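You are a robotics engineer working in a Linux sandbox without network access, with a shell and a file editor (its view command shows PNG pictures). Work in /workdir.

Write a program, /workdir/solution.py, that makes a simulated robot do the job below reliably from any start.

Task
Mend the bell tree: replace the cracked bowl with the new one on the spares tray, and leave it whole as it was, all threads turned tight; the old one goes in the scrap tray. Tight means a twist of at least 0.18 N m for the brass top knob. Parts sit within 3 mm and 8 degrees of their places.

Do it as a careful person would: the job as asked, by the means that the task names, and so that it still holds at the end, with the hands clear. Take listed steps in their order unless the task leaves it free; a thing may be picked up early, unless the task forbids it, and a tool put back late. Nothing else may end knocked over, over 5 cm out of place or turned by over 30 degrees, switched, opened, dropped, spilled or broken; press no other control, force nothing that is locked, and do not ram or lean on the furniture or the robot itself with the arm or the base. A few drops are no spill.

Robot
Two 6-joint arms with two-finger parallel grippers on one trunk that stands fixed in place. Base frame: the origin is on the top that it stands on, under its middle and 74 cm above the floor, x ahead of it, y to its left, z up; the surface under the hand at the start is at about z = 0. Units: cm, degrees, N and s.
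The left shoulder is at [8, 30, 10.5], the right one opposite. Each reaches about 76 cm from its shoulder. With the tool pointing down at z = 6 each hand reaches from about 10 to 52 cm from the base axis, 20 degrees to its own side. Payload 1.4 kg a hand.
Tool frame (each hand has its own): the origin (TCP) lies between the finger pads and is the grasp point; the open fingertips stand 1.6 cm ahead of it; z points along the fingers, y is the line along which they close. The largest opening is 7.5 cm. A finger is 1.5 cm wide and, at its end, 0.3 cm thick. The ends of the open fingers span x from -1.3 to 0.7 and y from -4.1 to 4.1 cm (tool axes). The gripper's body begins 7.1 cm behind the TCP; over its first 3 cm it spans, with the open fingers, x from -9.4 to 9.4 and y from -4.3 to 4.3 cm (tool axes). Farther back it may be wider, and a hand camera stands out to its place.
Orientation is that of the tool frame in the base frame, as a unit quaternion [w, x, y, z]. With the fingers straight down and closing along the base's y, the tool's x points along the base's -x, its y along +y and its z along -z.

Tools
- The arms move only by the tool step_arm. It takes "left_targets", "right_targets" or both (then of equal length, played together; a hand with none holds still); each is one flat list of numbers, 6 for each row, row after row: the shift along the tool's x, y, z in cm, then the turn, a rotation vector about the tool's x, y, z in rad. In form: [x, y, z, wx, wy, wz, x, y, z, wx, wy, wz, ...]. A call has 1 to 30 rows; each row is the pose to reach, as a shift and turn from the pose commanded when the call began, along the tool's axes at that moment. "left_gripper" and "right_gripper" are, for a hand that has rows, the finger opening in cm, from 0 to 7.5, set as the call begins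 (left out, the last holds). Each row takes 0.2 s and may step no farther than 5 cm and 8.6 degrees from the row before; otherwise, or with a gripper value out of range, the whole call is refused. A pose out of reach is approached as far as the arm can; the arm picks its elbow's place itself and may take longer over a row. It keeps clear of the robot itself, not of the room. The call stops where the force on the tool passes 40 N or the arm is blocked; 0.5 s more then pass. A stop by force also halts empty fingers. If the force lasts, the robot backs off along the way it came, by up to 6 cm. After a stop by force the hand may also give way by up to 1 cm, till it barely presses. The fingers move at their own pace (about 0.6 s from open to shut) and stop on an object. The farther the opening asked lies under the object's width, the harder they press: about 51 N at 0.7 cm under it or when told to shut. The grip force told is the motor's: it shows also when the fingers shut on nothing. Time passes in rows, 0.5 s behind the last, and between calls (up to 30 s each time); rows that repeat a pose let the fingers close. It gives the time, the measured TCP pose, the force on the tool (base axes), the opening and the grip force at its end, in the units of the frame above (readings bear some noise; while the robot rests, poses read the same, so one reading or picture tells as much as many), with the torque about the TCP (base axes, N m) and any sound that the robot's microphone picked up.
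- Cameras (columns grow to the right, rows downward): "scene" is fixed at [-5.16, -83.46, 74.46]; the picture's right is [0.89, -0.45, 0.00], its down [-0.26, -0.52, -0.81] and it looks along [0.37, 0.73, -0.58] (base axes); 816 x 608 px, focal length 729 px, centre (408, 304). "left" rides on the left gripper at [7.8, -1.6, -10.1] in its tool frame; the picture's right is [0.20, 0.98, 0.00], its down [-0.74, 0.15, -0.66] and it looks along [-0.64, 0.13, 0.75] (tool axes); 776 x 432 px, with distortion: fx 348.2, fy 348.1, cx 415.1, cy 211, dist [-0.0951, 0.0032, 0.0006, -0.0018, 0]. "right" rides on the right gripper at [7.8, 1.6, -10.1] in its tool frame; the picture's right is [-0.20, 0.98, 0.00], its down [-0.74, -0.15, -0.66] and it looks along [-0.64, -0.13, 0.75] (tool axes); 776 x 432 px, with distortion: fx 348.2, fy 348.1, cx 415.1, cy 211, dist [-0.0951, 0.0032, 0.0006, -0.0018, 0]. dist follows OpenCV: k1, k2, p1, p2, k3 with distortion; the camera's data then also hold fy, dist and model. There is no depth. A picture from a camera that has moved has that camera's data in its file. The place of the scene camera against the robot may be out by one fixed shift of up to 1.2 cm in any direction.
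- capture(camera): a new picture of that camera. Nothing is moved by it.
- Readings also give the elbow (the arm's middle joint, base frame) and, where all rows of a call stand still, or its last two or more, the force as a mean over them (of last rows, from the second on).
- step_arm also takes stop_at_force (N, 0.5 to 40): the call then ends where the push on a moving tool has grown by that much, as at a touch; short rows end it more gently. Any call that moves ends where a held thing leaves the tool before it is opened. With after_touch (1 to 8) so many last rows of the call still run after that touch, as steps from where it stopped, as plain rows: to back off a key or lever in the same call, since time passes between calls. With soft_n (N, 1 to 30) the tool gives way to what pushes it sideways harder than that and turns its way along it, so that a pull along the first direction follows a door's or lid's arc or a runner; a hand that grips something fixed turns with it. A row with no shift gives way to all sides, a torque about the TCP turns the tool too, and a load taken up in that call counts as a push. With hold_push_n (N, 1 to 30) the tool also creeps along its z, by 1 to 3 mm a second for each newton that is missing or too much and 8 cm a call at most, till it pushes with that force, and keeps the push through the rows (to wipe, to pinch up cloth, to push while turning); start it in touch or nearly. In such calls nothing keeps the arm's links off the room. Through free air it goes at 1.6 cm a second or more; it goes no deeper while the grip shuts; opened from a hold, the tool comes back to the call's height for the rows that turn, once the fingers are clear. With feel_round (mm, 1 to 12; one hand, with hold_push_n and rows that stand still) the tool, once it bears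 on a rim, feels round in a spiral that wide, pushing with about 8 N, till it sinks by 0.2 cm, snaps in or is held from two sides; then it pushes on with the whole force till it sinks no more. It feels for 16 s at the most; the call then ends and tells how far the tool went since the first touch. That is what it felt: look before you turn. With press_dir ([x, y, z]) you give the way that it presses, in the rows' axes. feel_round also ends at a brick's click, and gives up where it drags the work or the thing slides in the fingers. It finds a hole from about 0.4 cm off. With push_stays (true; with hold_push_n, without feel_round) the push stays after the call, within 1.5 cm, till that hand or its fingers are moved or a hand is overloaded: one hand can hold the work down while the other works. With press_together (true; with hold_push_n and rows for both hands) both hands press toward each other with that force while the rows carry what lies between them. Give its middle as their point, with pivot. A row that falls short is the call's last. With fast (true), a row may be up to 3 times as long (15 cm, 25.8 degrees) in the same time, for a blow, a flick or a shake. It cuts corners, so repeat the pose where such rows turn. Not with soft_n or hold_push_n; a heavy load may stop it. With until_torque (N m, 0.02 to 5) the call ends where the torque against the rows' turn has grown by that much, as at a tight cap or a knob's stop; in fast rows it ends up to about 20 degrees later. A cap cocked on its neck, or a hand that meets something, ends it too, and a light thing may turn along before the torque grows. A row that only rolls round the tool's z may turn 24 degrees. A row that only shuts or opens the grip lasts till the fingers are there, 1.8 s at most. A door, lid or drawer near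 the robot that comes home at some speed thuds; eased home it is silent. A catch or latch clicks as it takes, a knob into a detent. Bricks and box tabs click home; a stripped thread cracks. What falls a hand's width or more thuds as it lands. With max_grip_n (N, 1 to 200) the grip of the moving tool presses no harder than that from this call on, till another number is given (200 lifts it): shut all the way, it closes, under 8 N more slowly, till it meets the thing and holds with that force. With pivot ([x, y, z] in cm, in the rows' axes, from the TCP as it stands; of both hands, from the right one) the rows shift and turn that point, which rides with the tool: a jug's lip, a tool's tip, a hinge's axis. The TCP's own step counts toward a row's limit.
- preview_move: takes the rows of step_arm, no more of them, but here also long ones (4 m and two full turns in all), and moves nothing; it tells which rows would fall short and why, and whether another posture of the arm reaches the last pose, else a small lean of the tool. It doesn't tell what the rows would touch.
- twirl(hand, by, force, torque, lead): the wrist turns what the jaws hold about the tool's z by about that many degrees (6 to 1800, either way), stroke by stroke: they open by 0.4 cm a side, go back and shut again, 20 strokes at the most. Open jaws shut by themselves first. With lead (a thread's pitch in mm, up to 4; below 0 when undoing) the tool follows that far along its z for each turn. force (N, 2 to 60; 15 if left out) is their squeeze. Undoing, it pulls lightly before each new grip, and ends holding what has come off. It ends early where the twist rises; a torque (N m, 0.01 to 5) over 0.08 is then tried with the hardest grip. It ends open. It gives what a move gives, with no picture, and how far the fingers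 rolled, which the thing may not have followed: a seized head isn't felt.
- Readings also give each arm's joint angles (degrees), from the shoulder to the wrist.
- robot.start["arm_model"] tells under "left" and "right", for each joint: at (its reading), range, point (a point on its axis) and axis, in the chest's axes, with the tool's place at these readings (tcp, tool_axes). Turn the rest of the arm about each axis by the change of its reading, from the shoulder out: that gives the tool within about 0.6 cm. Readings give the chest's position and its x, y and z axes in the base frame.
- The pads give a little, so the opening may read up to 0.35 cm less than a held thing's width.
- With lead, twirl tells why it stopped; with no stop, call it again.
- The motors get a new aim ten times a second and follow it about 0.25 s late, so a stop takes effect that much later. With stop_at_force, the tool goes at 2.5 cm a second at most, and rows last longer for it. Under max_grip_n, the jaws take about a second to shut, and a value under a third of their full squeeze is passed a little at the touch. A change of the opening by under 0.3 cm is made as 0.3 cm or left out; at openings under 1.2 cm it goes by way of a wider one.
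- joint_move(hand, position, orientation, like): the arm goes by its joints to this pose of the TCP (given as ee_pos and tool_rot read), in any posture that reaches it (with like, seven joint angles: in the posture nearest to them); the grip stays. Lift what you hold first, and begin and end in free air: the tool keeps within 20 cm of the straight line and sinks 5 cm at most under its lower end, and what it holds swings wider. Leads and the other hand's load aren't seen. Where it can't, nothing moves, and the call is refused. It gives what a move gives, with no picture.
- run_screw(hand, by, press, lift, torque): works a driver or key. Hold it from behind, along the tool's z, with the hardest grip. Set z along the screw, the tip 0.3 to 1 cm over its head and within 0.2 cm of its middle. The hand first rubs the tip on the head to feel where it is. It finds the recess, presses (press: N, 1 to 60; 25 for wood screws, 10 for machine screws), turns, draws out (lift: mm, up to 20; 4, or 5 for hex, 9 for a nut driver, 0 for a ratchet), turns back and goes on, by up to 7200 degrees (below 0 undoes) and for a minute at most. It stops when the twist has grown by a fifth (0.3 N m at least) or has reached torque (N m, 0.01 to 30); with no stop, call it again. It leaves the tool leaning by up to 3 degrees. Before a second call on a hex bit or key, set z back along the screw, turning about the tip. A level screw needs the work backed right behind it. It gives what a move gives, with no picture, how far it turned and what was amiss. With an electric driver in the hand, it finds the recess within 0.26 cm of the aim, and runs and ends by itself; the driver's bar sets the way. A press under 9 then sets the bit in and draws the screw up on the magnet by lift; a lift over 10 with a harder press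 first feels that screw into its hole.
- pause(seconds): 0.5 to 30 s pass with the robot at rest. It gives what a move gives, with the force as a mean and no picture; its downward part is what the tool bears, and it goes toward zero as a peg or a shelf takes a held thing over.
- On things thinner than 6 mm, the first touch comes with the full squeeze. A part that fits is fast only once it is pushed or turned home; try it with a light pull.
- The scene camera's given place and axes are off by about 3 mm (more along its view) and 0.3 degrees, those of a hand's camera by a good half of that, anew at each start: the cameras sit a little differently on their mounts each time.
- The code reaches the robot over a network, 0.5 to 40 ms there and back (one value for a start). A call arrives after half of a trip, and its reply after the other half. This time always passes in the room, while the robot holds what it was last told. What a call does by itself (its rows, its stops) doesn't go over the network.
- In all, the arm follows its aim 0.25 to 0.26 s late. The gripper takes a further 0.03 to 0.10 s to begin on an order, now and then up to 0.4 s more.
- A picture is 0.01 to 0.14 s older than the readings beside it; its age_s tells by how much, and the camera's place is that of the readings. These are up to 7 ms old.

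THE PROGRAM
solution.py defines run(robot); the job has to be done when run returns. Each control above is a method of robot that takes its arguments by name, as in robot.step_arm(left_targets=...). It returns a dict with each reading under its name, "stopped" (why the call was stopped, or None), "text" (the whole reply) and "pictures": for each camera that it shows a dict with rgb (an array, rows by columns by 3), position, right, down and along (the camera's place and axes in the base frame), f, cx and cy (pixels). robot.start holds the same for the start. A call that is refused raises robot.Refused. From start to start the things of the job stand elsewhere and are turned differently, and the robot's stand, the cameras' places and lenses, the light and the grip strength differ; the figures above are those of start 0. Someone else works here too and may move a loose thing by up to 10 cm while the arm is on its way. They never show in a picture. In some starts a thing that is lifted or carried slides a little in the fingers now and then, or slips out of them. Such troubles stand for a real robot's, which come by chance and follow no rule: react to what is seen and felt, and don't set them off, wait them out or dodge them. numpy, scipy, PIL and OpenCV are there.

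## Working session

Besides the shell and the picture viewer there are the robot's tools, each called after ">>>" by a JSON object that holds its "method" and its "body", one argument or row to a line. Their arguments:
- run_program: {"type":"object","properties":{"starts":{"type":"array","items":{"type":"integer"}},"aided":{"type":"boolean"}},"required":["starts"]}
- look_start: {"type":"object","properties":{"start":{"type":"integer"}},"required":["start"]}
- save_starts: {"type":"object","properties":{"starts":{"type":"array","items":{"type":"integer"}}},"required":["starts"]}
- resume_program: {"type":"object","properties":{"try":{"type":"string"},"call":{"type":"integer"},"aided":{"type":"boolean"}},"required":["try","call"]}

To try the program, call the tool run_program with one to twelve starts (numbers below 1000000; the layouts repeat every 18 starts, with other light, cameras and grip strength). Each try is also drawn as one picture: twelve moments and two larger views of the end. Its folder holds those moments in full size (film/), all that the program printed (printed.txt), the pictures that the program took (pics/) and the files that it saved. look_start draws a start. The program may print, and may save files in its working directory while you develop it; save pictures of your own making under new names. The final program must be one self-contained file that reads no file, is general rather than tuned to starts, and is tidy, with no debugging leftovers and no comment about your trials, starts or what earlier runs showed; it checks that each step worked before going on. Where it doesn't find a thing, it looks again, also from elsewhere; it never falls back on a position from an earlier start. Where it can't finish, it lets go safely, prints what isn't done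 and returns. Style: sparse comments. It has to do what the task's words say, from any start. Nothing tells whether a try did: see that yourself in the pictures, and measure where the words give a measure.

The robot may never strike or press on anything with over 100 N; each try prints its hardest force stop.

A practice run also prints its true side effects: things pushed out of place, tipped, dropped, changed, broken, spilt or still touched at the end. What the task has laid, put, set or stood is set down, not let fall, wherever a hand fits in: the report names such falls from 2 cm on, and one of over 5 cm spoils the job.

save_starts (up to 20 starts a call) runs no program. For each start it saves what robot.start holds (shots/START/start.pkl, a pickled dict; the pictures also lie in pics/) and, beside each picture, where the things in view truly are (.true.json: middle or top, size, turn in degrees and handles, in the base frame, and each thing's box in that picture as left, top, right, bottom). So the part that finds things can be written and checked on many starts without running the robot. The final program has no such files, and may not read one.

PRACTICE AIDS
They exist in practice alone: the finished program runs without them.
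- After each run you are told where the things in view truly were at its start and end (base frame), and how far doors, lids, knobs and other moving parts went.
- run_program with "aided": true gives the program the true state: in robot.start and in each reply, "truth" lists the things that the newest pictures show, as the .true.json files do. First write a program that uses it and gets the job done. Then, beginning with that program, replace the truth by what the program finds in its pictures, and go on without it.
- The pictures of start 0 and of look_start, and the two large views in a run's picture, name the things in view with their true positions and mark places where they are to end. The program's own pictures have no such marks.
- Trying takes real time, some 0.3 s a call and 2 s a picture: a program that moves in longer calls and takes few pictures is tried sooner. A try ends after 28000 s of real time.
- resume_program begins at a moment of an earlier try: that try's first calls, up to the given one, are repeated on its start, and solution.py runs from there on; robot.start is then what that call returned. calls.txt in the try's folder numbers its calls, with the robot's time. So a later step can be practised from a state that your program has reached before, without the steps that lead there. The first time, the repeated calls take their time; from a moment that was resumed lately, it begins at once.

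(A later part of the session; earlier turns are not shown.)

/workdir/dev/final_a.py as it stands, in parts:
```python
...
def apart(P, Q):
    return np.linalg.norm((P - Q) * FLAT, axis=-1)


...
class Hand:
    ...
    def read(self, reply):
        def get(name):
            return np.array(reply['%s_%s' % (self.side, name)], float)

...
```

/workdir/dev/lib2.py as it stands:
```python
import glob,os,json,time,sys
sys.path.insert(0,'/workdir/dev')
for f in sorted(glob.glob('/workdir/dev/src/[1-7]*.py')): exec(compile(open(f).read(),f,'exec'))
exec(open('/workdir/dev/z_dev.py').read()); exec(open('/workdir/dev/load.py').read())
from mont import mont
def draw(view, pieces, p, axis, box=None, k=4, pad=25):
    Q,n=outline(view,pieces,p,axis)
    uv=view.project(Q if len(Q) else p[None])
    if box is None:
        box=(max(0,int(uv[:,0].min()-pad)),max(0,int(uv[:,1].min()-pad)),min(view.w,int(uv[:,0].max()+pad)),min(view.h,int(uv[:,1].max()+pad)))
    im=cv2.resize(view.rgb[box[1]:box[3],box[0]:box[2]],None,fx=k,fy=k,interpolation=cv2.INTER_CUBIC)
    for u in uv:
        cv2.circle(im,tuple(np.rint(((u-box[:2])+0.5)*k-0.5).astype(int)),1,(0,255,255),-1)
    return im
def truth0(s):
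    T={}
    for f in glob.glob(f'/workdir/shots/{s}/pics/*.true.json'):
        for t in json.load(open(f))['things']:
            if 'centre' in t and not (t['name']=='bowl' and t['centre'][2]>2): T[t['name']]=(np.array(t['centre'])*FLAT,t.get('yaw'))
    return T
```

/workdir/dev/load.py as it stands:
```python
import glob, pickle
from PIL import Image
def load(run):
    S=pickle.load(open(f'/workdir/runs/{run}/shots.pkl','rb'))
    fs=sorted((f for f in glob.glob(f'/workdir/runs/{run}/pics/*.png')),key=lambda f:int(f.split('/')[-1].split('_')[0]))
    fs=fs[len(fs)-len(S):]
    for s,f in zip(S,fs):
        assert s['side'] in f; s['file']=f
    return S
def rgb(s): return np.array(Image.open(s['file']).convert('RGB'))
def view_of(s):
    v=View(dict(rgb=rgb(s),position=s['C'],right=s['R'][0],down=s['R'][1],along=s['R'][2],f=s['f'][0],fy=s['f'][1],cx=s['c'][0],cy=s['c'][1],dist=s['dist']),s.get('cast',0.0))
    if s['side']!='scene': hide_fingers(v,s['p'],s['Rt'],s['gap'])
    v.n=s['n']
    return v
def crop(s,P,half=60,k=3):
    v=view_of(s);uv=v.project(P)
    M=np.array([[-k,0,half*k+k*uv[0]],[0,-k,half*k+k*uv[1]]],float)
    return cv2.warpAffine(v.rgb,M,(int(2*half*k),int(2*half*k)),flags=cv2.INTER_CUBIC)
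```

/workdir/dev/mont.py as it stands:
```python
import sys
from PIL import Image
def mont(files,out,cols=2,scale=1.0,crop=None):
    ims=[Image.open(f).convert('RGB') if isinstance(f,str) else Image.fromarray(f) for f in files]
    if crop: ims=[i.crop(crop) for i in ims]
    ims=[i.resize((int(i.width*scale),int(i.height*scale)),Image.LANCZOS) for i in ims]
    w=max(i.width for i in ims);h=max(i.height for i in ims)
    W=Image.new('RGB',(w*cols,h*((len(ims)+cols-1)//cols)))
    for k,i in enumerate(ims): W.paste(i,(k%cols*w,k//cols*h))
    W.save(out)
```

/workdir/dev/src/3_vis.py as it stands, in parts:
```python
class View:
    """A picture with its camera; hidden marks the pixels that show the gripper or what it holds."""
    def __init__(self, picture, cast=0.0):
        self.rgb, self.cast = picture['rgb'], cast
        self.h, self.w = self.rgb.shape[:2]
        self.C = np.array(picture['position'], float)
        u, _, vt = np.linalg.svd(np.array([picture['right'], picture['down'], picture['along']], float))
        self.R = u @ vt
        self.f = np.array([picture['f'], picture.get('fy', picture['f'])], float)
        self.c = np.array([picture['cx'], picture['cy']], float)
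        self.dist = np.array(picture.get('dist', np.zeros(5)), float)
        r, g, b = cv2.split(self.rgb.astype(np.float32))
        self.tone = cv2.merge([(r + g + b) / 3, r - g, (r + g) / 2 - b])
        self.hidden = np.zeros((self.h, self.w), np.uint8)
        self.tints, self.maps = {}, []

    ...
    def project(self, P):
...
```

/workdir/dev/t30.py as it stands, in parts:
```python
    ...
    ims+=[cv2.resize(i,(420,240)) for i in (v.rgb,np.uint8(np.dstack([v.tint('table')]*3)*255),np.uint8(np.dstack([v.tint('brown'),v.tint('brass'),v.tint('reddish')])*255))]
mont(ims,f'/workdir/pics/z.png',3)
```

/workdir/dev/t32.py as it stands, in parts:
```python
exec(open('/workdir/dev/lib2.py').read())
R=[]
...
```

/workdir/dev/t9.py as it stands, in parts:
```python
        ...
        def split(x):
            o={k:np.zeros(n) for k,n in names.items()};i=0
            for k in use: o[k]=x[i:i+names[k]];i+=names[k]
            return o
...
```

>>> {"method": "run_program", "body": {
  "starts": [109,110,111,112,113,114,115,116,117,5002,73105,418228],
  "aided": false
}}

```text
start 109: the program ran to its end; ended at 775 s after 623 calls; force stops 0; side effects: none; picture: runs/026_start109/film.png
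truly, at the start (base frame, cm): bell tree stand middle [16.7, 4.1, 10.1], turned -148.0 degrees; bowl middle [16.7, 4.1, 4.6], turned -148.0 degrees; bowl middle [16.7, 4.1, 7.1], turned -148.0 degrees; bowl middle [16.7, 4.1, 9.6], turned -148.0 degrees; bowl middle [21.0, 24.3, 1.5], turned -138.0 degrees; bowl middle [16.7, 4.1, 14.6], turned -148.0 degrees; bowl middle [16.7, 4.1, 17.0], turned -148.0 degrees; red collar middle [16.7, 4.1, 18.4], turned -148.0 degrees; brass top knob middle [16.7, 4.1, 20.2], turned -148.0 degrees; cracked bowl middle [16.7, 4.1, 12.1], turned -148.0 degrees; bell tree leaflet middle [50.9, -37.3, 13.3], turned -90.0 degrees; scrap tray middle [23.3, -22.3, 1.3], turned -105.0 degrees; spares tray middle [23.0, 21.7, 0.6], turned -98.0 degrees; blue t-shirt middle [43.7, -1.9, 3.2], its own corners (two of the hem, then the upper outer ends) [[51.6, -1.5, 0.1], [44.4, -2.3, 0.1], [38.8, 7.9, 0.1], [49.2, -9.6, 0.1]], the middle of its top edge [35.3, 0.3, 0.5], 20% lying open
truly, at the end (base frame, cm): bell tree stand middle [16.8, 4.2, 10.1], turned -149.0 degrees; bowl middle [16.8, 4.2, 4.6], turned -151.0 degrees; bowl middle [16.8, 4.2, 7.1], turned -152.0 degrees; bowl middle [16.8, 4.2, 9.6], turned -154.0 degrees; bowl middle [16.8, 4.2, 12.0], turned 126.0 degrees; bowl middle [16.8, 4.2, 14.5], turned -157.0 degrees; bowl middle [16.7, 4.1, 17.0], turned -153.0 degrees; red collar middle [16.8, 4.1, 18.4], turned -154.0 degrees; brass top knob middle [16.8, 4.2, 20.1], turned -100.0 degrees; cracked bowl middle [22.9, -23.8, 1.3], turned 115.0 degrees; scrap tray top [23.2, -22.5, 0.4], turned -104.0 degrees; bell tree leaflet middle [50.9, -37.3, 13.3], turned -90.0 degrees; spares tray middle [23.0, 21.7, 0.6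], turned -98.0 degrees; scrap tray middle [23.2, -22.5, 1.3], turned -104.0 degrees; blue t-shirt middle [43.7, -1.9, 3.2], its own corners (two of the hem, then the upper outer ends) [[51.6, -1.5, 0.1], [44.4, -2.3, 0.1], [38.8, 7.9, 0.1], [49.2, -9.6, 0.1]], the middle of its top edge [35.3, 0.3, 0.5], 20% lying open
The bell tree is mended.

start 110: the program ran to its end; ended at 749 s after 608 calls; force stops 0; side effects: none; picture: runs/026_start110/film.png
truly, at the start (base frame, cm): bell tree stand middle [22.6, -0.4, 10.1], turned -90.0 degrees; bowl middle [22.6, -0.4, 4.6], turned -90.0 degrees; bowl middle [22.6, -0.4, 7.1], turned -90.0 degrees; bowl middle [22.6, -0.4, 9.6], turned -90.0 degrees; bowl middle [29.8, 22.4, 1.5], turned -88.0 degrees; bowl middle [22.6, -0.4, 14.6], turned -90.0 degrees; bowl middle [22.6, -0.4, 17.0], turned -90.0 degrees; red collar middle [22.6, -0.4, 18.4], turned -90.0 degrees; brass top knob middle [22.6, -0.4, 20.2], turned -90.0 degrees; cracked bowl middle [22.6, -0.4, 12.1], turned -90.0 degrees; scrap tray top [28.2, -23.8, 0.4], turned -91.0 degrees; bell tree leaflet middle [55.3, -36.3, 13.3], turned -92.0 degrees; scrap tray middle [28.2, -23.8, 1.3], turned -91.0 degrees; spares tray middle [28.4, 19.5, 0.6], turned -76.0 degrees; blue t-shirt middle [48.7, -1.9, 3.2], its own corners (two of the hem, then the upper outer ends) [[56.6, -1.5, 0.1], [49.4, -2.3, 0.1], [43.8, 7.9, 0.1], [54.2, -9.6, 0.1]], the middle of its top edge [40.3, 0.3, 0.5], 20% lying open
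truly, at the end (base frame, cm): bell tree stand middle [22.6, -0.4, 10.1], turned -90.0 degrees; bowl middle [22.6, -0.4, 4.6], turned -91.0 degrees; bowl middle [22.6, -0.5, 7.1], turned -93.0 degrees; bowl middle [22.6, -0.4, 9.6], turned -94.0 degrees; bowl middle [22.6, -0.4, 12.0], turned -100.0 degrees; bowl middle [22.6, -0.5, 14.5], turned -97.0 degrees; bowl middle [22.7, -0.5, 17.0], turned -88.0 degrees; red collar middle [22.6, -0.5, 18.4], turned -108.0 degrees; brass top knob middle [22.6, -0.4, 20.1], turned -61.0 degrees; cracked bowl middle [28.2, -23.8, 1.3], turned -106.0 degrees; scrap tray top [28.1, -23.6, 0.4], turned -91.0 degrees; scrap tray middle [28.1, -23.6, 1.3], turned -91.0 degrees; spares tray middle [28.4, 19.5, 0.6], turned -76.0 degrees; bell tree leaflet middle [55.3, -36.3, 13.3], turned -92.0 degrees; blue t-shirt middle [48.7, -1.9, 3.2], its own corners (two of the hem, then the upper outer ends) [[56.6, -1.5, 0.1], [49.4, -2.3, 0.1], [43.8, 7.9, 0.1], [54.2, -9.6, 0.1]], the middle of its top edge [40.3, 0.3, 0.5], 20% lying open
The bell tree is mended.

start 111: the program ran to its end; ended at 742 s after 612 calls; force stops 0; side effects: none; picture: runs/026_start111/film.png
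truly, at the start (base frame, cm): bell tree stand middle [18.4, 5.0, 10.1], turned -87.0 degrees; bowl middle [18.4, 5.0, 4.6], turned -87.0 degrees; bowl middle [18.4, 5.0, 7.1], turned -87.0 degrees; bowl middle [18.4, 5.0, 9.6], turned -87.0 degrees; bowl middle [27.4, 31.0, 1.5], turned -139.0 degrees; bowl middle [18.4, 5.0, 14.6], turned -87.0 degrees; bowl middle [18.4, 5.0, 17.0], turned -87.0 degrees; red collar middle [18.4, 5.0, 18.4], turned -87.0 degrees; brass top knob middle [18.4, 5.0, 20.2], turned -87.0 degrees; cracked bowl middle [18.4, 5.0, 12.1], turned -87.0 degrees; bell tree leaflet middle [51.3, -25.6, 13.3], turned -94.0 degrees; spares tray middle [24.3, 30.5, 0.6], turned -86.0 degrees; blue t-shirt middle [43.7, 8.1, 3.2], its own corners (two of the hem, then the upper outer ends) [[51.6, 8.5, 0.1], [44.4, 7.7, 0.1], [38.8, 17.9, 0.1], [49.2, 0.4, 0.1]], the middle of its top edge [35.3, 10.3, 0.5], 20% lying open; scrap tray middle [22.4, -11.9, 1.3], turned -98.0 degrees
truly, at the end (base frame, cm): bell tree stand middle [18.5, 5.4, 10.1], turned -91.0 degrees; bowl middle [18.5, 5.4, 4.6], turned -92.0 degrees; bowl middle [18.5, 5.4, 7.1], turned -94.0 degrees; bowl middle [18.5, 5.4, 9.6], turned -95.0 degrees; bowl middle [18.5, 5.3, 12.0], turned -157.0 degrees; bowl middle [18.5, 5.4, 14.5], turned -105.0 degrees; bowl middle [18.4, 5.3, 17.0], turned -106.0 degrees; red collar middle [18.4, 5.4, 18.4], turned -110.0 degrees; brass top knob middle [18.5, 5.4, 20.1], turned -38.0 degrees; cracked bowl middle [22.5, -12.8, 1.3], turned -140.0 degrees; scrap tray top [22.5, -12.3, 0.4], turned -98.0 degrees; spares tray middle [24.4, 30.5, 0.6], turned -86.0 degrees; bell tree leaflet middle [51.3, -25.6, 13.3], turned -94.0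 degrees; scrap tray middle [22.5, -12.3, 1.3], turned -98.0 degrees; blue t-shirt middle [43.7, 8.1, 3.2], its own corners (two of the hem, then the upper outer ends) [[51.6, 8.5, 0.1], [44.4, 7.7, 0.1], [38.8, 17.9, 0.1], [49.2, 0.4, 0.1]], the middle of its top edge [35.3, 10.3, 0.5], 20% lying open
truly, parts that move: light switch rocker turns from -7 (shut) to 7 (open) degrees: 7 at the start, 7 to 7 on the way, 7 at the end
The bell tree is mended.

start 112: the program ran to its end; ended at 729 s after 597 calls; force stops 0; side effects: none; picture: runs/026_start112/film.png
truly, at the start (base frame, cm): bell tree stand middle [24.1, 9.0, 10.1], turned -114.0 degrees; bowl middle [24.1, 9.0, 4.6], turned -114.0 degrees; bowl middle [24.1, 9.0, 7.1], turned -114.0 degrees; bowl middle [24.1, 9.0, 9.6], turned -114.0 degrees; bowl middle [30.8, 34.0, 1.5], turned -33.0 degrees; bowl middle [24.1, 9.0, 14.6], turned -114.0 degrees; bowl middle [24.1, 9.0, 17.0], turned -114.0 degrees; red collar middle [24.1, 9.0, 18.4], turned -114.0 degrees; brass top knob middle [24.1, 9.0, 20.2], turned -114.0 degrees; cracked bowl middle [24.1, 9.0, 12.1], turned -114.0 degrees; scrap tray top [27.6, -14.1, 0.4], turned -92.0 degrees; bell tree leaflet middle [54.5, -29.0, 13.3], turned -88.0 degrees; spares tray middle [29.7, 31.9, 0.6], turned -95.0 degrees; scrap tray middle [27.6, -14.1, 1.3], turned -92.0 degrees; blue t-shirt middle [48.7, 8.1, 3.2], its own corners (two of the hem, then the upper outer ends) [[56.6, 8.5, 0.1], [49.4, 7.7, 0.1], [43.8, 17.9, 0.1], [54.2, 0.4, 0.1]], the middle of its top edge [40.3, 10.3, 0.5], 20% lying open
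truly, at the end (base frame, cm): bell tree stand middle [24.2, 8.9, 10.1], turned -114.0 degrees; bowl middle [24.2, 8.9, 4.6], turned -116.0 degrees; bowl middle [24.2, 8.9, 7.1], turned -117.0 degrees; bowl middle [24.2, 8.9, 9.6], turned -118.0 degrees; bowl middle [24.2, 9.0, 12.0], turned -125.0 degrees; bowl middle [24.2, 8.9, 14.5], turned -122.0 degrees; bowl middle [24.2, 9.0, 17.0], turned -124.0 degrees; red collar middle [24.1, 9.0, 18.4], turned -124.0 degrees; brass top knob middle [24.2, 8.9, 20.1], turned -171.0 degrees; cracked bowl middle [27.5, -14.4, 1.3], turned -143.0 degrees; scrap tray top [27.6, -14.1, 0.4], turned -92.0 degrees; spares tray middle [29.7, 31.9, 0.6], turned -95.0 degrees; bell tree leaflet middle [54.5, -29.0, 13.3], turned -88.0 degrees; scrap tray middle [27.6, -14.1, 1.3], turned -92.0 degrees; blue t-shirt middle [48.7, 8.1, 3.2], its own corners (two of the hem, then the upper outer ends) [[56.6, 8.5, 0.1], [49.4, 7.7, 0.1], [43.8, 17.9, 0.1], [54.2, 0.4, 0.1]], the middle of its top edge [40.3, 10.3, 0.5], 20% lying open
The bell tree is mended.

start 113: the program ran to its end; ended at 751 s after 603 calls; force stops 0; side effects: none; picture: runs/026_start113/film.png
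truly, at the start (base frame, cm): bell tree stand middle [16.9, 12.9, 10.1], turned -67.0 degrees; bowl middle [16.9, 12.9, 4.6], turned -67.0 degrees; bowl middle [16.9, 12.9, 7.1], turned -67.0 degrees; bowl middle [16.9, 12.9, 9.6], turned -67.0 degrees; bowl middle [33.7, 28.0, 1.5], turned 107.0 degrees; wooden spacer middle [16.9, 12.9, 14.1], turned -67.0 degrees; bowl middle [16.9, 12.9, 14.6], turned -67.0 degrees; wooden spacer middle [16.9, 12.9, 16.6], turned -67.0 degrees; bowl middle [16.9, 12.9, 17.0], turned -67.0 degrees; red collar middle [16.9, 12.9, 18.4], turned -67.0 degrees; brass top knob middle [16.9, 12.9, 20.2], turned -67.0 degrees; cracked bowl middle [16.9, 12.9, 12.1], turned -67.0 degrees; scrap tray top [29.1, -13.5, 0.4], turned -77.0 degrees; spares tray middle [30.8, 30.4, 0.6], turned -92.0 degrees; bell tree leaflet middle [56.0, -27.4, 13.3], turned -75.0 degrees; scrap tray middle [29.1, -13.5, 1.3], turned -77.0 degrees
truly, at the end (base frame, cm): bell tree stand middle [16.9, 12.9, 10.1], turned -67.0 degrees; bowl middle [16.9, 12.9, 4.6], turned -69.0 degrees; bowl middle [16.9, 12.9, 7.1], turned -70.0 degrees; bowl middle [16.9, 12.9, 9.6], turned -72.0 degrees; bowl middle [17.0, 13.0, 12.0], turned 61.0 degrees; bowl middle [16.9, 13.0, 14.5], turned -74.0 degrees; wooden spacer middle [17.0, 13.0, 16.5], turned -78.0 degrees; bowl middle [16.9, 12.9, 17.0], turned -77.0 degrees; red collar middle [17.0, 12.9, 18.4], turned -77.0 degrees; brass top knob middle [16.9, 12.9, 20.1], turned -97.0 degrees; cracked bowl middle [29.0, -13.5, 1.3], turned -106.0 degrees; scrap tray top [29.1, -13.5, 0.4], turned -77.0 degrees; spares tray middle [30.8, 30.3, 0.6], turned -92.0 degrees; scrap tray middle [29.1, -13.5, 1.3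], turned -77.0 degrees; bell tree leaflet middle [56.0, -27.4, 13.3], turned -75.0 degrees; blue t-shirt middle [48.7, 8.1, 3.2], its own corners (two of the hem, then the upper outer ends) [[56.6, 8.5, 0.1], [49.4, 7.7, 0.1], [43.8, 17.9, 0.1], [54.2, 0.4, 0.1]], the middle of its top edge [40.3, 10.3, 0.5], 20% lying open
The bell tree is mended.

start 114: the program ran to its end; ended at 719 s after 594 calls; force stops 0; side effects: none; picture: runs/026_start114/film.png
truly, at the start (base frame, cm): bell tree stand middle [27.2, 8.0, 10.1], turned -68.0 degrees; bowl middle [27.2, 8.0, 4.6], turned -68.0 degrees; bowl middle [27.2, 8.0, 7.1], turned -68.0 degrees; bowl middle [27.2, 8.0, 9.6], turned -68.0 degrees; bowl middle [23.9, 23.9, 1.5], turned 61.0 degrees; bowl middle [27.2, 8.0, 14.6], turned -68.0 degrees; bowl middle [27.2, 8.0, 17.0], turned -68.0 degrees; red collar middle [27.2, 8.0, 18.4], turned -68.0 degrees; brass top knob middle [27.2, 8.0, 20.2], turned -68.0 degrees; cracked bowl middle [27.2, 8.0, 12.1], turned -68.0 degrees; scrap tray top [27.7, -17.2, 0.4], turned -84.0 degrees; bell tree leaflet middle [56.3, -33.7, 13.3], turned -76.0 degrees; spares tray middle [25.5, 24.4, 0.6], turned -97.0 degrees; scrap tray middle [27.7, -17.2, 1.3], turned -84.0 degrees; blue t-shirt middle [48.7, 3.1, 3.2], its own corners (two of the hem, then the upper outer ends) [[56.6, 3.5, 0.1], [49.4, 2.7, 0.1], [43.8, 12.9, 0.1], [54.2, -4.6, 0.1]], the middle of its top edge [40.3, 5.3, 0.5], 20% lying open
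truly, at the end (base frame, cm): bell tree stand middle [27.2, 8.0, 10.1], turned -69.0 degrees; bowl middle [27.2, 8.0, 4.6], turned -70.0 degrees; bowl middle [27.2, 8.0, 7.1], turned -71.0 degrees; bowl middle [27.2, 8.1, 9.6], turned -73.0 degrees; bowl middle [27.1, 8.1, 12.0], turned 73.0 degrees; bowl middle [27.2, 8.0, 14.5], turned -75.0 degrees; bowl middle [27.2, 8.0, 17.0], turned -75.0 degrees; red collar middle [27.2, 8.0, 18.4], turned -79.0 degrees; brass top knob middle [27.2, 8.0, 20.1], turned -38.0 degrees; cracked bowl middle [27.5, -17.2, 1.3], turned -67.0 degrees; scrap tray top [27.2, -17.0, 0.4], turned -84.0 degrees; spares tray middle [25.5, 24.4, 0.6], turned -97.0 degrees; scrap tray middle [27.2, -17.0, 1.3], turned -84.0 degrees; bell tree leaflet middle [56.3, -33.7, 13.3], turned -76.0 degrees; blue t-shirt middle [48.7, 3.1, 3.2], its own corners (two of the hem, then the upper outer ends) [[56.6, 3.5, 0.1], [49.4, 2.7, 0.1], [43.8, 12.9, 0.1], [54.2, -4.6, 0.1]], the middle of its top edge [40.3, 5.3, 0.5], 20% lying open
The bell tree is mended.

start 115: the program ran to its end; ended at 758 s after 638 calls; force stops 0; side effects: none; picture: runs/026_start115/film.png
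truly, at the start (base frame, cm): bell tree stand middle [23.1, 5.8, 10.1], turned -129.0 degrees; bowl middle [23.1, 5.8, 4.6], turned -129.0 degrees; bowl middle [23.1, 5.8, 7.1], turned -129.0 degrees; bowl middle [23.1, 5.8, 9.6], turned -129.0 degrees; bowl middle [30.3, 33.2, 1.5], turned 22.0 degrees; bowl middle [23.1, 5.8, 14.6], turned -129.0 degrees; bowl middle [23.1, 5.8, 17.0], turned -129.0 degrees; red collar middle [23.1, 5.8, 18.4], turned -129.0 degrees; brass top knob middle [23.1, 5.8, 20.2], turned -129.0 degrees; cracked bowl middle [23.1, 5.8, 12.1], turned -129.0 degrees; scrap tray top [28.9, -12.9, 0.4], turned -99.0 degrees; bell tree leaflet middle [53.7, -25.5, 13.3], turned -93.0 degrees; spares tray middle [28.7, 30.8, 0.6], turned -97.0 degrees; scrap tray middle [28.9, -12.9, 1.3], turned -99.0 degrees; blue t-shirt middle [48.7, 8.1, 3.2], its own corners (two of the hem, then the upper outer ends) [[56.6, 8.5, 0.1], [49.4, 7.7, 0.1], [43.8, 17.9, 0.1], [54.2, 0.4, 0.1]], the middle of its top edge [40.3, 10.3, 0.5], 20% lying open
truly, at the end (base frame, cm): bell tree stand middle [23.1, 5.8, 10.1], turned -130.0 degrees; bowl middle [23.1, 5.8, 4.6], turned -131.0 degrees; bowl middle [23.1, 5.8, 7.1], turned -133.0 degrees; bowl middle [23.1, 5.8, 9.6], turned -134.0 degrees; bowl middle [23.2, 5.8, 12.0], turned -88.0 degrees; bowl middle [23.1, 5.8, 14.5], turned -143.0 degrees; bowl middle [23.1, 5.8, 17.0], turned -141.0 degrees; red collar middle [23.1, 5.8, 18.4], turned -143.0 degrees; brass top knob middle [23.1, 5.8, 20.1], turned -173.0 degrees; cracked bowl middle [28.9, -13.2, 1.3], turned -159.0 degrees; scrap tray top [28.9, -12.9, 0.4], turned -99.0 degrees; spares tray middle [28.7, 30.8, 0.6], turned -97.0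 degrees; bell tree leaflet middle [53.7, -25.5, 13.3], turned -93.0 degrees; scrap tray middle [28.9, -12.9, 1.3], turned -99.0 degrees; blue t-shirt middle [48.7, 8.1, 3.2], its own corners (two of the hem, then the upper outer ends) [[56.6, 8.5, 0.1], [49.4, 7.7, 0.1], [43.8, 17.9, 0.1], [54.2, 0.4, 0.1]], the middle of its top edge [40.3, 10.3, 0.5], 20% lying open
The bell tree is mended.

start 116: the program ran to its end; ended at 763 s after 608 calls; force stops 0; side effects: none; picture: runs/026_start116/film.png
truly, at the start (base frame, cm): bell tree stand middle [17.6, 6.0, 10.1], turned -51.0 degrees; bowl middle [17.6, 6.0, 4.6], turned -51.0 degrees; bowl middle [17.6, 6.0, 7.1], turned -51.0 degrees; bowl middle [17.6, 6.0, 9.6], turned -51.0 degrees; bowl middle [27.0, 27.9, 1.5], turned 69.0 degrees; bowl middle [17.6, 6.0, 14.6], turned -51.0 degrees; bowl middle [17.6, 6.0, 17.0], turned -51.0 degrees; red collar middle [17.6, 6.0, 18.4], turned -51.0 degrees; brass top knob middle [17.6, 6.0, 20.2], turned -51.0 degrees; cracked bowl middle [17.6, 6.0, 12.1], turned -51.0 degrees; scrap tray top [29.3, -13.0, 0.4], turned -97.0 degrees; bell tree leaflet middle [53.7, -26.3, 13.3], turned -82.0 degrees; spares tray middle [29.3, 27.8, 0.6], turned -79.0 degrees; scrap tray middle [29.3, -13.0, 1.3], turned -97.0 degrees; blue t-shirt middle [48.7, 8.1, 3.2], its own corners (two of the hem, then the upper outer ends) [[56.6, 8.5, 0.1], [49.4, 7.7, 0.1], [43.8, 17.9, 0.1], [54.2, 0.4, 0.1]], the middle of its top edge [40.3, 10.3, 0.5], 20% lying open
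truly, at the end (base frame, cm): bell tree stand middle [17.6, 6.1, 10.1], turned -51.0 degrees; bowl middle [17.7, 6.1, 4.6], turned -53.0 degrees; bowl middle [17.7, 6.1, 7.1], turned -55.0 degrees; bowl middle [17.7, 6.1, 9.6], turned -56.0 degrees; bowl middle [17.7, 6.0, 12.0], turned -8.0 degrees; bowl middle [17.6, 6.1, 14.5], turned -61.0 degrees; bowl middle [17.7, 6.1, 17.0], turned -67.0 degrees; red collar middle [17.7, 6.1, 18.4], turned -60.0 degrees; brass top knob middle [17.6, 6.1, 20.1], turned -58.0 degrees; cracked bowl middle [29.0, -13.2, 1.3], turned -88.0 degrees; scrap tray top [29.3, -13.0, 0.4], turned -97.0 degrees; spares tray middle [29.3, 27.8, 0.6], turned -79.0 degrees; bell tree leaflet middle [53.7, -26.3, 13.3], turned -82.0 degrees; scrap tray middle [29.3, -13.0, 1.3], turned -97.0 degrees; blue t-shirt middle [48.7, 8.1, 3.2], its own corners (two of the hem, then the upper outer ends) [[56.6, 8.5, 0.1], [49.4, 7.7, 0.1], [43.8, 17.9, 0.1], [54.2, 0.4, 0.1]], the middle of its top edge [40.3, 10.3, 0.5], 20% lying open
The bell tree is mended.

start 117: the program ran to its end; ended at 763 s after 598 calls; force stops 0; side effects: none; picture: runs/026_start117/film.png
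truly, at the start (base frame, cm): bell tree stand middle [24.0, 15.1, 10.1], turned -56.0 degrees; bowl middle [24.0, 15.1, 4.6], turned -56.0 degrees; bowl middle [24.0, 15.1, 7.1], turned -56.0 degrees; bowl middle [24.0, 15.1, 9.6], turned -56.0 degrees; bowl middle [28.0, 37.7, 1.5], turned -151.0 degrees; bowl middle [24.0, 15.1, 14.6], turned -56.0 degrees; bowl middle [24.0, 15.1, 17.0], turned -56.0 degrees; red collar middle [24.0, 15.1, 18.4], turned -56.0 degrees; brass top knob middle [24.0, 15.1, 20.2], turned -56.0 degrees; cracked bowl middle [24.0, 15.1, 12.1], turned -56.0 degrees; bell tree leaflet middle [54.3, -24.2, 13.3], turned -85.0 degrees; spares tray middle [26.6, 34.9, 0.6], turned -93.0 degrees; blue t-shirt middle [48.7, 13.1, 3.2], its own corners (two of the hem, then the upper outer ends) [[56.6, 13.5, 0.1], [49.4, 12.7, 0.1], [43.8, 22.9, 0.1], [54.2, 5.4, 0.1]], the middle of its top edge [40.3, 15.3, 0.5], 20% lying open; scrap tray middle [27.2, -9.2, 1.3], turned -62.0 degrees
truly, at the end (base frame, cm): bell tree stand middle [24.0, 15.1, 10.1], turned -56.0 degrees; bowl middle [24.0, 15.1, 4.6], turned -58.0 degrees; bowl middle [24.0, 15.1, 7.1], turned -59.0 degrees; bowl middle [24.0, 15.1, 9.6], turned -61.0 degrees; bowl middle [24.1, 15.1, 12.0], turned 106.0 degrees; bowl middle [24.1, 15.1, 14.5], turned -64.0 degrees; bowl middle [24.1, 15.1, 17.0], turned -65.0 degrees; red collar middle [24.0, 15.1, 18.4], turned -62.0 degrees; brass top knob middle [24.0, 15.1, 20.1], turned -75.0 degrees; cracked bowl middle [27.5, -9.3, 1.3], turned -81.0 degrees; scrap tray top [27.2, -9.2, 0.4], turned -62.0 degrees; spares tray middle [26.6, 34.9, 0.6], turned -93.0 degrees; bell tree leaflet middle [54.3, -24.2, 13.3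], turned -85.0 degrees; scrap tray middle [27.2, -9.2, 1.3], turned -62.0 degrees; blue t-shirt middle [48.7, 13.1, 3.2], its own corners (two of the hem, then the upper outer ends) [[56.6, 13.5, 0.1], [49.4, 12.7, 0.1], [43.8, 22.9, 0.1], [54.2, 5.4, 0.1]], the middle of its top edge [40.3, 15.3, 0.5], 20% lying open
The bell tree is mended.

start 5002: the program ran to its end; ended at 736 s after 600 calls; force stops 0; side effects: none; picture: runs/026_start5002/film.png
truly, at the start (base frame, cm): bell tree stand middle [23.0, -5.5, 10.1], turned -89.0 degrees; bowl middle [23.0, -5.5, 4.6], turned -89.0 degrees; bowl middle [23.0, -5.5, 7.1], turned -89.0 degrees; bowl middle [23.0, -5.5, 9.6], turned -89.0 degrees; bowl middle [19.1, 19.5, 1.5], turned 148.0 degrees; bowl middle [23.0, -5.5, 14.6], turned -89.0 degrees; bowl middle [23.0, -5.5, 17.0], turned -89.0 degrees; red collar middle [23.0, -5.5, 18.4], turned -89.0 degrees; brass top knob middle [23.0, -5.5, 20.2], turned -89.0 degrees; cracked bowl middle [23.0, -5.5, 12.1], turned -89.0 degrees; scrap tray top [24.6, -22.3, 0.4], turned -76.0 degrees; bell tree leaflet middle [53.6, -41.0, 13.3], turned -89.0 degrees; scrap tray middle [24.6, -22.3, 1.3], turned -76.0 degrees; spares tray middle [21.7, 21.4, 0.6], turned -101.0 degrees; blue t-shirt middle [43.7, -1.9, 3.2], its own corners (two of the hem, then the upper outer ends) [[51.6, -1.5, 0.1], [44.4, -2.3, 0.1], [38.8, 7.9, 0.1], [49.2, -9.6, 0.1]], the middle of its top edge [35.3, 0.3, 0.5], 20% lying open
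truly, at the end (base frame, cm): bell tree stand middle [23.0, -5.5, 10.1], turned -89.0 degrees; bowl middle [23.0, -5.5, 4.6], turned -91.0 degrees; bowl middle [23.0, -5.5, 7.1], turned -92.0 degrees; bowl middle [23.0, -5.5, 9.5], turned -94.0 degrees; bowl middle [23.0, -5.5, 12.0], turned -146.0 degrees; bowl middle [23.0, -5.5, 14.5], turned -93.0 degrees; bowl middle [23.0, -5.5, 17.0], turned -98.0 degrees; red collar middle [23.0, -5.5, 18.4], turned -100.0 degrees; brass top knob middle [23.0, -5.5, 20.1], turned -155.0 degrees; cracked bowl middle [25.1, -22.4, 1.3], turned -168.0 degrees; scrap tray top [24.9, -21.9, 0.4], turned -76.0 degrees; scrap tray middle [24.9, -21.9, 1.3], turned -76.0 degrees; bell tree leaflet middle [53.6, -41.0, 13.3], turned -89.0 degrees; blue t-shirt middle [43.7, -1.9, 3.2], its own corners (two of the hem, then the upper outer ends) [[51.6, -1.5, 0.1], [44.4, -2.3, 0.1], [38.8, 7.9, 0.1], [49.2, -9.6, 0.1]], the middle of its top edge [35.3, 0.3, 0.5], 20% lying open
The bell tree is mended.

start 73105: the program ran to its end; ended at 769 s after 632 calls; force stops 0; side effects: none; picture: runs/026_start73105/film.png
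truly, at the start (base frame, cm): bell tree stand middle [23.1, 5.8, 10.1], turned -129.0 degrees; bowl middle [23.1, 5.8, 4.6], turned -129.0 degrees; bowl middle [23.1, 5.8, 7.1], turned -129.0 degrees; bowl middle [23.1, 5.8, 9.6], turned -129.0 degrees; bowl middle [30.3, 33.2, 1.5], turned 22.0 degrees; bowl middle [23.1, 5.8, 14.6], turned -129.0 degrees; bowl middle [23.1, 5.8, 17.0], turned -129.0 degrees; red collar middle [23.1, 5.8, 18.4], turned -129.0 degrees; brass top knob middle [23.1, 5.8, 20.2], turned -129.0 degrees; cracked bowl middle [23.1, 5.8, 12.1], turned -129.0 degrees; scrap tray top [28.9, -12.9, 0.4], turned -99.0 degrees; bell tree leaflet middle [53.7, -25.5, 13.3], turned -93.0 degrees; spares tray middle [28.7, 30.8, 0.6], turned -97.0 degrees; scrap tray middle [28.9, -12.9, 1.3], turned -99.0 degrees; blue t-shirt middle [48.7, 8.1, 3.2], its own corners (two of the hem, then the upper outer ends) [[56.6, 8.5, 0.1], [49.4, 7.7, 0.1], [43.8, 17.9, 0.1], [54.2, 0.4, 0.1]], the middle of its top edge [40.3, 10.3, 0.5], 20% lying open
truly, at the end (base frame, cm): bell tree stand middle [23.1, 5.8, 10.1], turned -130.0 degrees; bowl middle [23.1, 5.8, 4.6], turned -131.0 degrees; bowl middle [23.1, 5.8, 7.1], turned -132.0 degrees; bowl middle [23.1, 5.8, 9.6], turned -134.0 degrees; bowl middle [23.2, 5.9, 12.0], turned -87.0 degrees; bowl middle [23.2, 5.8, 14.5], turned -137.0 degrees; bowl middle [23.1, 5.9, 17.0], turned -140.0 degrees; red collar middle [23.1, 5.9, 18.4], turned -140.0 degrees; brass top knob middle [23.1, 5.8, 20.1], turned -174.0 degrees; cracked bowl middle [28.8, -13.4, 1.3], turned -159.0 degrees; scrap tray top [28.9, -12.9, 0.4], turned -99.0 degrees; spares tray middle [28.7, 30.8, 0.6], turned -97.0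 degrees; bell tree leaflet middle [53.7, -25.5, 13.3], turned -93.0 degrees; scrap tray middle [28.9, -12.9, 1.3], turned -99.0 degrees; blue t-shirt middle [48.7, 8.1, 3.2], its own corners (two of the hem, then the upper outer ends) [[56.6, 8.5, 0.1], [49.4, 7.7, 0.1], [43.8, 17.9, 0.1], [54.2, 0.4, 0.1]], the middle of its top edge [40.3, 10.3, 0.5], 20% lying open
The bell tree is mended.

start 418228: the program ran to its end; ended at 748 s after 606 calls; force stops 0; side effects: none; picture: runs/026_start418228/film.png
truly, at the start (base frame, cm): bell tree stand middle [23.0, -5.5, 10.1], turned -89.0 degrees; bowl middle [23.0, -5.5, 4.6], turned -89.0 degrees; bowl middle [23.0, -5.5, 7.1], turned -89.0 degrees; bowl middle [23.0, -5.5, 9.6], turned -89.0 degrees; bowl middle [19.1, 19.5, 1.5], turned 148.0 degrees; bowl middle [23.0, -5.5, 14.6], turned -89.0 degrees; bowl middle [23.0, -5.5, 17.0], turned -89.0 degrees; red collar middle [23.0, -5.5, 18.4], turned -89.0 degrees; brass top knob middle [23.0, -5.5, 20.2], turned -89.0 degrees; cracked bowl middle [23.0, -5.5, 12.1], turned -89.0 degrees; scrap tray top [24.6, -22.3, 0.4], turned -76.0 degrees; bell tree leaflet middle [53.6, -41.0, 13.3], turned -89.0 degrees; scrap tray middle [24.6, -22.3, 1.3], turned -76.0 degrees; spares tray middle [21.7, 21.4, 0.6], turned -101.0 degrees; blue t-shirt middle [43.7, -1.9, 3.2], its own corners (two of the hem, then the upper outer ends) [[51.6, -1.5, 0.1], [44.4, -2.3, 0.1], [38.8, 7.9, 0.1], [49.2, -9.6, 0.1]], the middle of its top edge [35.3, 0.3, 0.5], 20% lying open
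truly, at the end (base frame, cm): bell tree stand middle [23.0, -5.5, 10.1], turned -89.0 degrees; bowl middle [23.0, -5.5, 4.6], turned -91.0 degrees; bowl middle [23.0, -5.5, 7.1], turned -92.0 degrees; bowl middle [23.0, -5.5, 9.6], turned -94.0 degrees; bowl middle [23.0, -5.6, 12.0], turned -178.0 degrees; bowl middle [23.0, -5.6, 14.5], turned -97.0 degrees; bowl middle [23.0, -5.5, 17.0], turned -95.0 degrees; red collar middle [23.0, -5.5, 18.4], turned -100.0 degrees; brass top knob middle [23.0, -5.5, 20.1], turned -141.0 degrees; cracked bowl middle [24.5, -22.4, 1.3], turned -166.0 degrees; scrap tray top [24.6, -22.3, 0.4], turned -76.0 degrees; scrap tray middle [24.6, -22.3, 1.3], turned -76.0 degrees; spares tray middle [21.8, 21.4, 0.6], turned -101.0 degrees; bell tree leaflet middle [53.6, -41.0, 13.3], turned -89.0 degrees; blue t-shirt middle [43.7, -1.9, 3.2], its own corners (two of the hem, then the upper outer ends) [[51.6, -1.5, 0.1], [44.4, -2.3, 0.1], [38.8, 7.9, 0.1], [49.2, -9.6, 0.1]], the middle of its top edge [35.3, 0.3, 0.5], 20% lying open
The bell tree is mended.
```

```bash
cd /workdir/runs; ls 026_start115; sed -n '1,4p;585,600p' 026_start115/calls.txt | cut -c1-260; for r in 026_*; do echo "== $r $(ls $r/pics/*.png | wc -l) pics"; grep -i -e stop -e 'left the tool' -e thud -e heard -e crack -e refus $r/calls.txt | cut -c1-200; done; cmp /workdir/solution.py 026_start115/solution.py && echo same
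```

```text
calls.txt
film
film.png
pics
printed.txt
solution.py
1 0.8 s joint_move
2 1.5 s joint_move
3 1.5 s capture
4 2.1 s preview_move
585 688.9 s step_arm
586 690.6 s step_arm
587 695.0 s step_arm
588 697.1 s step_arm
589 698.6 s step_arm
590 701.5 s step_arm
591 702.8 s step_arm
592 703.9 s step_arm
593 705.0 s step_arm
594 706.1 s step_arm
595 707.3 s step_arm
596 708.6 s step_arm
597 709.7 s step_arm
598 710.9 s step_arm
599 712.0 s step_arm
600 713.1 s step_arm
== 026_start109 125 pics
== 026_start110 120 pics
== 026_start111 125 pics
== 026_start112 118 pics
== 026_start113 116 pics
== 026_start114 120 pics
== 026_start115 129 pics
== 026_start116 120 pics
== 026_start117 119 pics
== 026_start418228 118 pics
== 026_start5002 118 pics
== 026_start73105 128 pics
same
```

View /workdir/runs/026_start111/film.png

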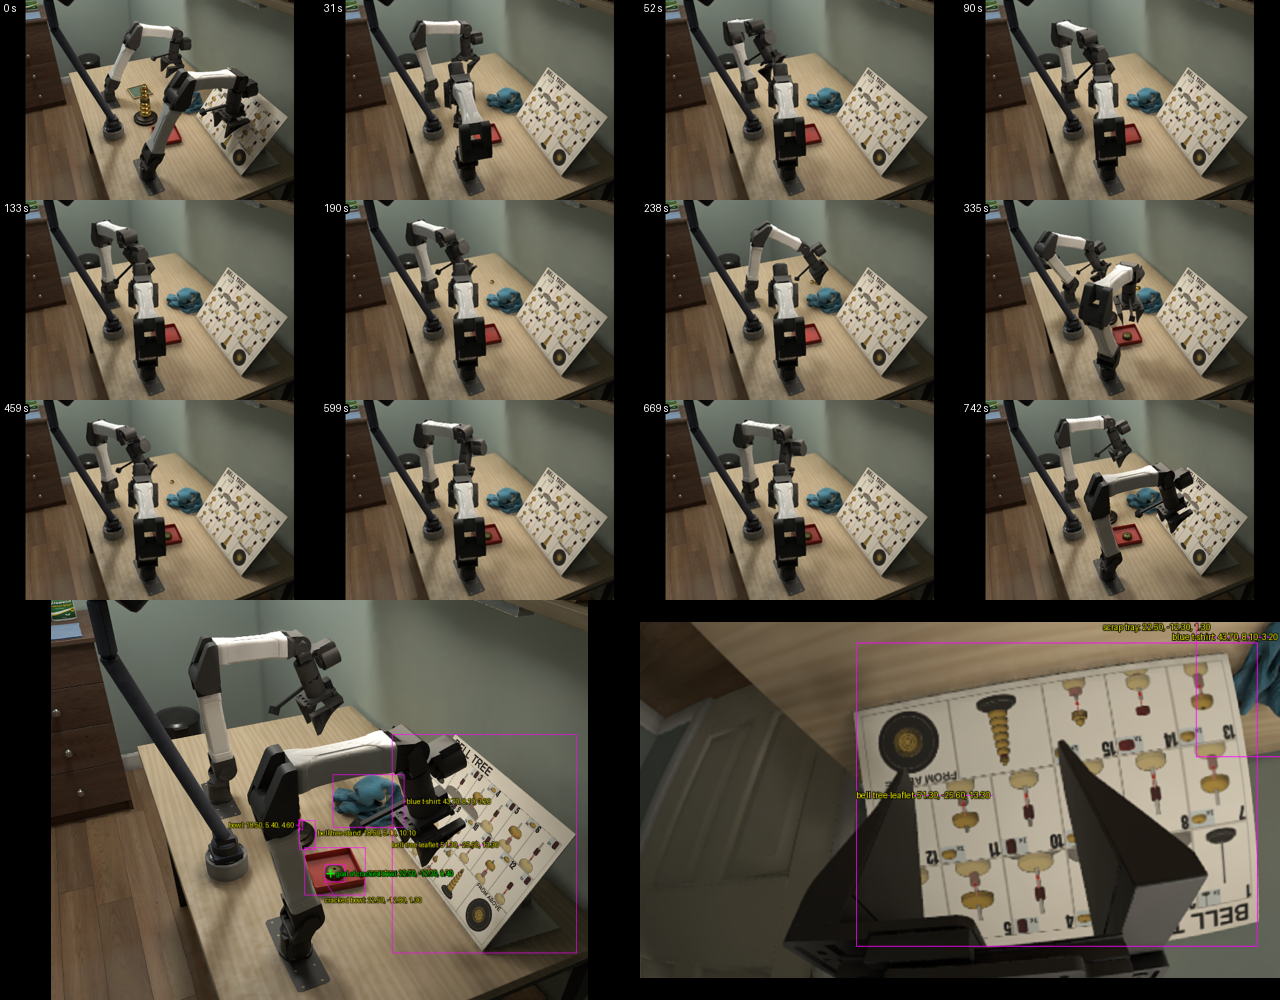

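```bash
cd /workdir/dev; cat > t34.py <<'E'
exec(open('/workdir/dev/lib2.py').read())
tree={109:(16.7,4.1),110:(22.6,-.4),111:(18.4,5),112:(24.1,9),113:(16.9,12.9),114:(27.2,8),115:(23.1,5.8),116:(17.6,6),117:(24,15.1),5002:(23,-5.5),73105:(23.1,5.8),418228:(23,-5.5)}
ims=[]
for s,t in tree.items():
    fs=sorted(glob.glob(f'/workdir/runs/026_start{s}/pics/*.png'),key=lambda f:int(f.split('/')[-1].split('_')[0]))
    seq=''
    for f in fs:
        j=json.load(open(f[:-4]+'.json')); j=j.get('camera',j) if isinstance(j.get('camera'),dict) else j
        if 'scene' in f: seq+='S'; continue
        R=np.array([j['right'],j['down'],j['along']]); sg=1 if 'left' in f else -1
        M=np.array([[.2*sg,.98,0],[-.74,.15*sg,-.66],[-.64,.13*sg,.75]])
        p=np.array(j['position'])-R.T@M@np.array([7.8,-1.6*sg,-10.1])
        if 'right' in f: c='r'
        elif apart(p,np.r_[t,0])<9: c='T'
        else: c='L' if p[2]>9.5 else 'o' if p[2]>4.2 else '.'
        seq+=c
    print('%6d'%s,seq)
    j['rgb']=np.array(Image.open(fs[-1]).convert('RGB')); v=View(j); uv=v.project(np.r_[t,13])
    im=cv2.warpAffine(v.rgb,np.array([[-1.4,0,110+1.4*uv[0]],[0,-1.4,230+1.4*uv[1]]]),(220,440),flags=cv2.INTER_CUBIC); cv2.putText(im,str(s),(3,20),0,.6,(0,255,255),2); ims.append(im)
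mont(ims,'/workdir/pics/z.png',6)
E
python3 t34.py
```

```text
   109 SLrSTTTTLLSLLrrrSrLLLTTooTTTooTTTooTTTooTTTooTTToorrrrrro.TrTrTrTrro.TrTrTrTrTrro.TrTrTrro.TrTrTrro.TrTrTrro.TrTrTrro.TrTrTrr
   110 SLrSTTTTLLSLrrrSrLLLTTooTTTooTTTooTTTooTTTooTTToorrrrrro.TrTrTrro.TrTrTrro.TrTrTrroLo.TrTrTrro.TrTrTrro.TrTrTrro.TrTrTrr
   111 SLrSTTTTLTSLrrrSrLLLTTooTTTTTTooTTTooTTTooTTTooTTToorrrrrro.TrTrTrrooTrTrTrro.TrTrTrrooTrTrTrro.TrTrTrro.TrTrTrTrTrro.TrTrTrr
   112 SLrSTTTTLLSLrrrSrLLLTTooTTTooTTTooTTTooTTTooTTToorrrrrro.TrTrTrro.TrTrTrro.TrTrTrro.TrTrTrro.TrTrTrro.TrTrTrro.TrTrTrr
   113 SLrSTTLTSLrrrSrLLLTTooTTTooTTTooTTTooTTTooTTToorrrrrro.TrTrTrro.TrTrTrro.TrTrTrro.TrTrTrro.TrTrTrro.TrTrTrro.TrTrTrr
   114 SLrSTTTTLLSLrrrSrLLLTTooTTTooTTTooTTTooTTTooTTToorrrrrro.TrTrTrro.TrTrTrro.TrTrTrro.TrTrTrTrro.TrTrTrro.TrTrTrro.TrTrTrr
   115 SLrSTTTTLLSLrrrSrLLLTTooTTTooTTTooTTTooTTTooTTToorrrrrro.TrTrTrro.TrTrTrro.LLoo.TrTrTrro.TrTrTrro.TrTrTrTrro.TrTrTrro.TrTrTrTrTrr
   116 SLrSTTTTLLSLLrrrSrrLLLTTo.TTTooTTTo.TTTooTTTo.TTToorrrrrro.TrTrTrro.TrTrTrro.TrTrTrro.TrTrTrro.TrTrTrro.TrTrTrro.TrTrTrr
   117 SLrSTTTLLSLrrrSrLLLTTooTTTooTTTooTTTooTTTooTTToorrrrrro.TrTrTrro.TrTrTrro.TrTrTrro.TrTrTrro.TrTrTrTrro.TrTrTrro.TrTrTrr
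  5002 SLrSTTTTLLSLrrrSrLLLTTooTTTooTTTooTTTooTTTooTTToorrrrrro.TrTrTrro.TrTrTrro.TrTrTrro.TrTrTrro.TrTrTrro.TrTrTrro.TrTrTrr
 73105 SLrSTTTTLLSLrrrSrrLLLTTooTTTTTTooTTTooTTTooTTTooTTToorrrrrro.TrTrTrro.TrTrTrro.TrTrTrroLo.TrTrTrTrTrro.TrTrTrro.TrTrTrro.TrTrTrr
418228 SLrSTTTTLLSLrrrSrLLLTTooTTTooTTTooTTTooTTTooTTToorrrrrro.TrTrTrro.TrTrTrro.TrTrTrro.TrTrTrro.TrTrTrro.TrTrTrro.TrTrTrr
```

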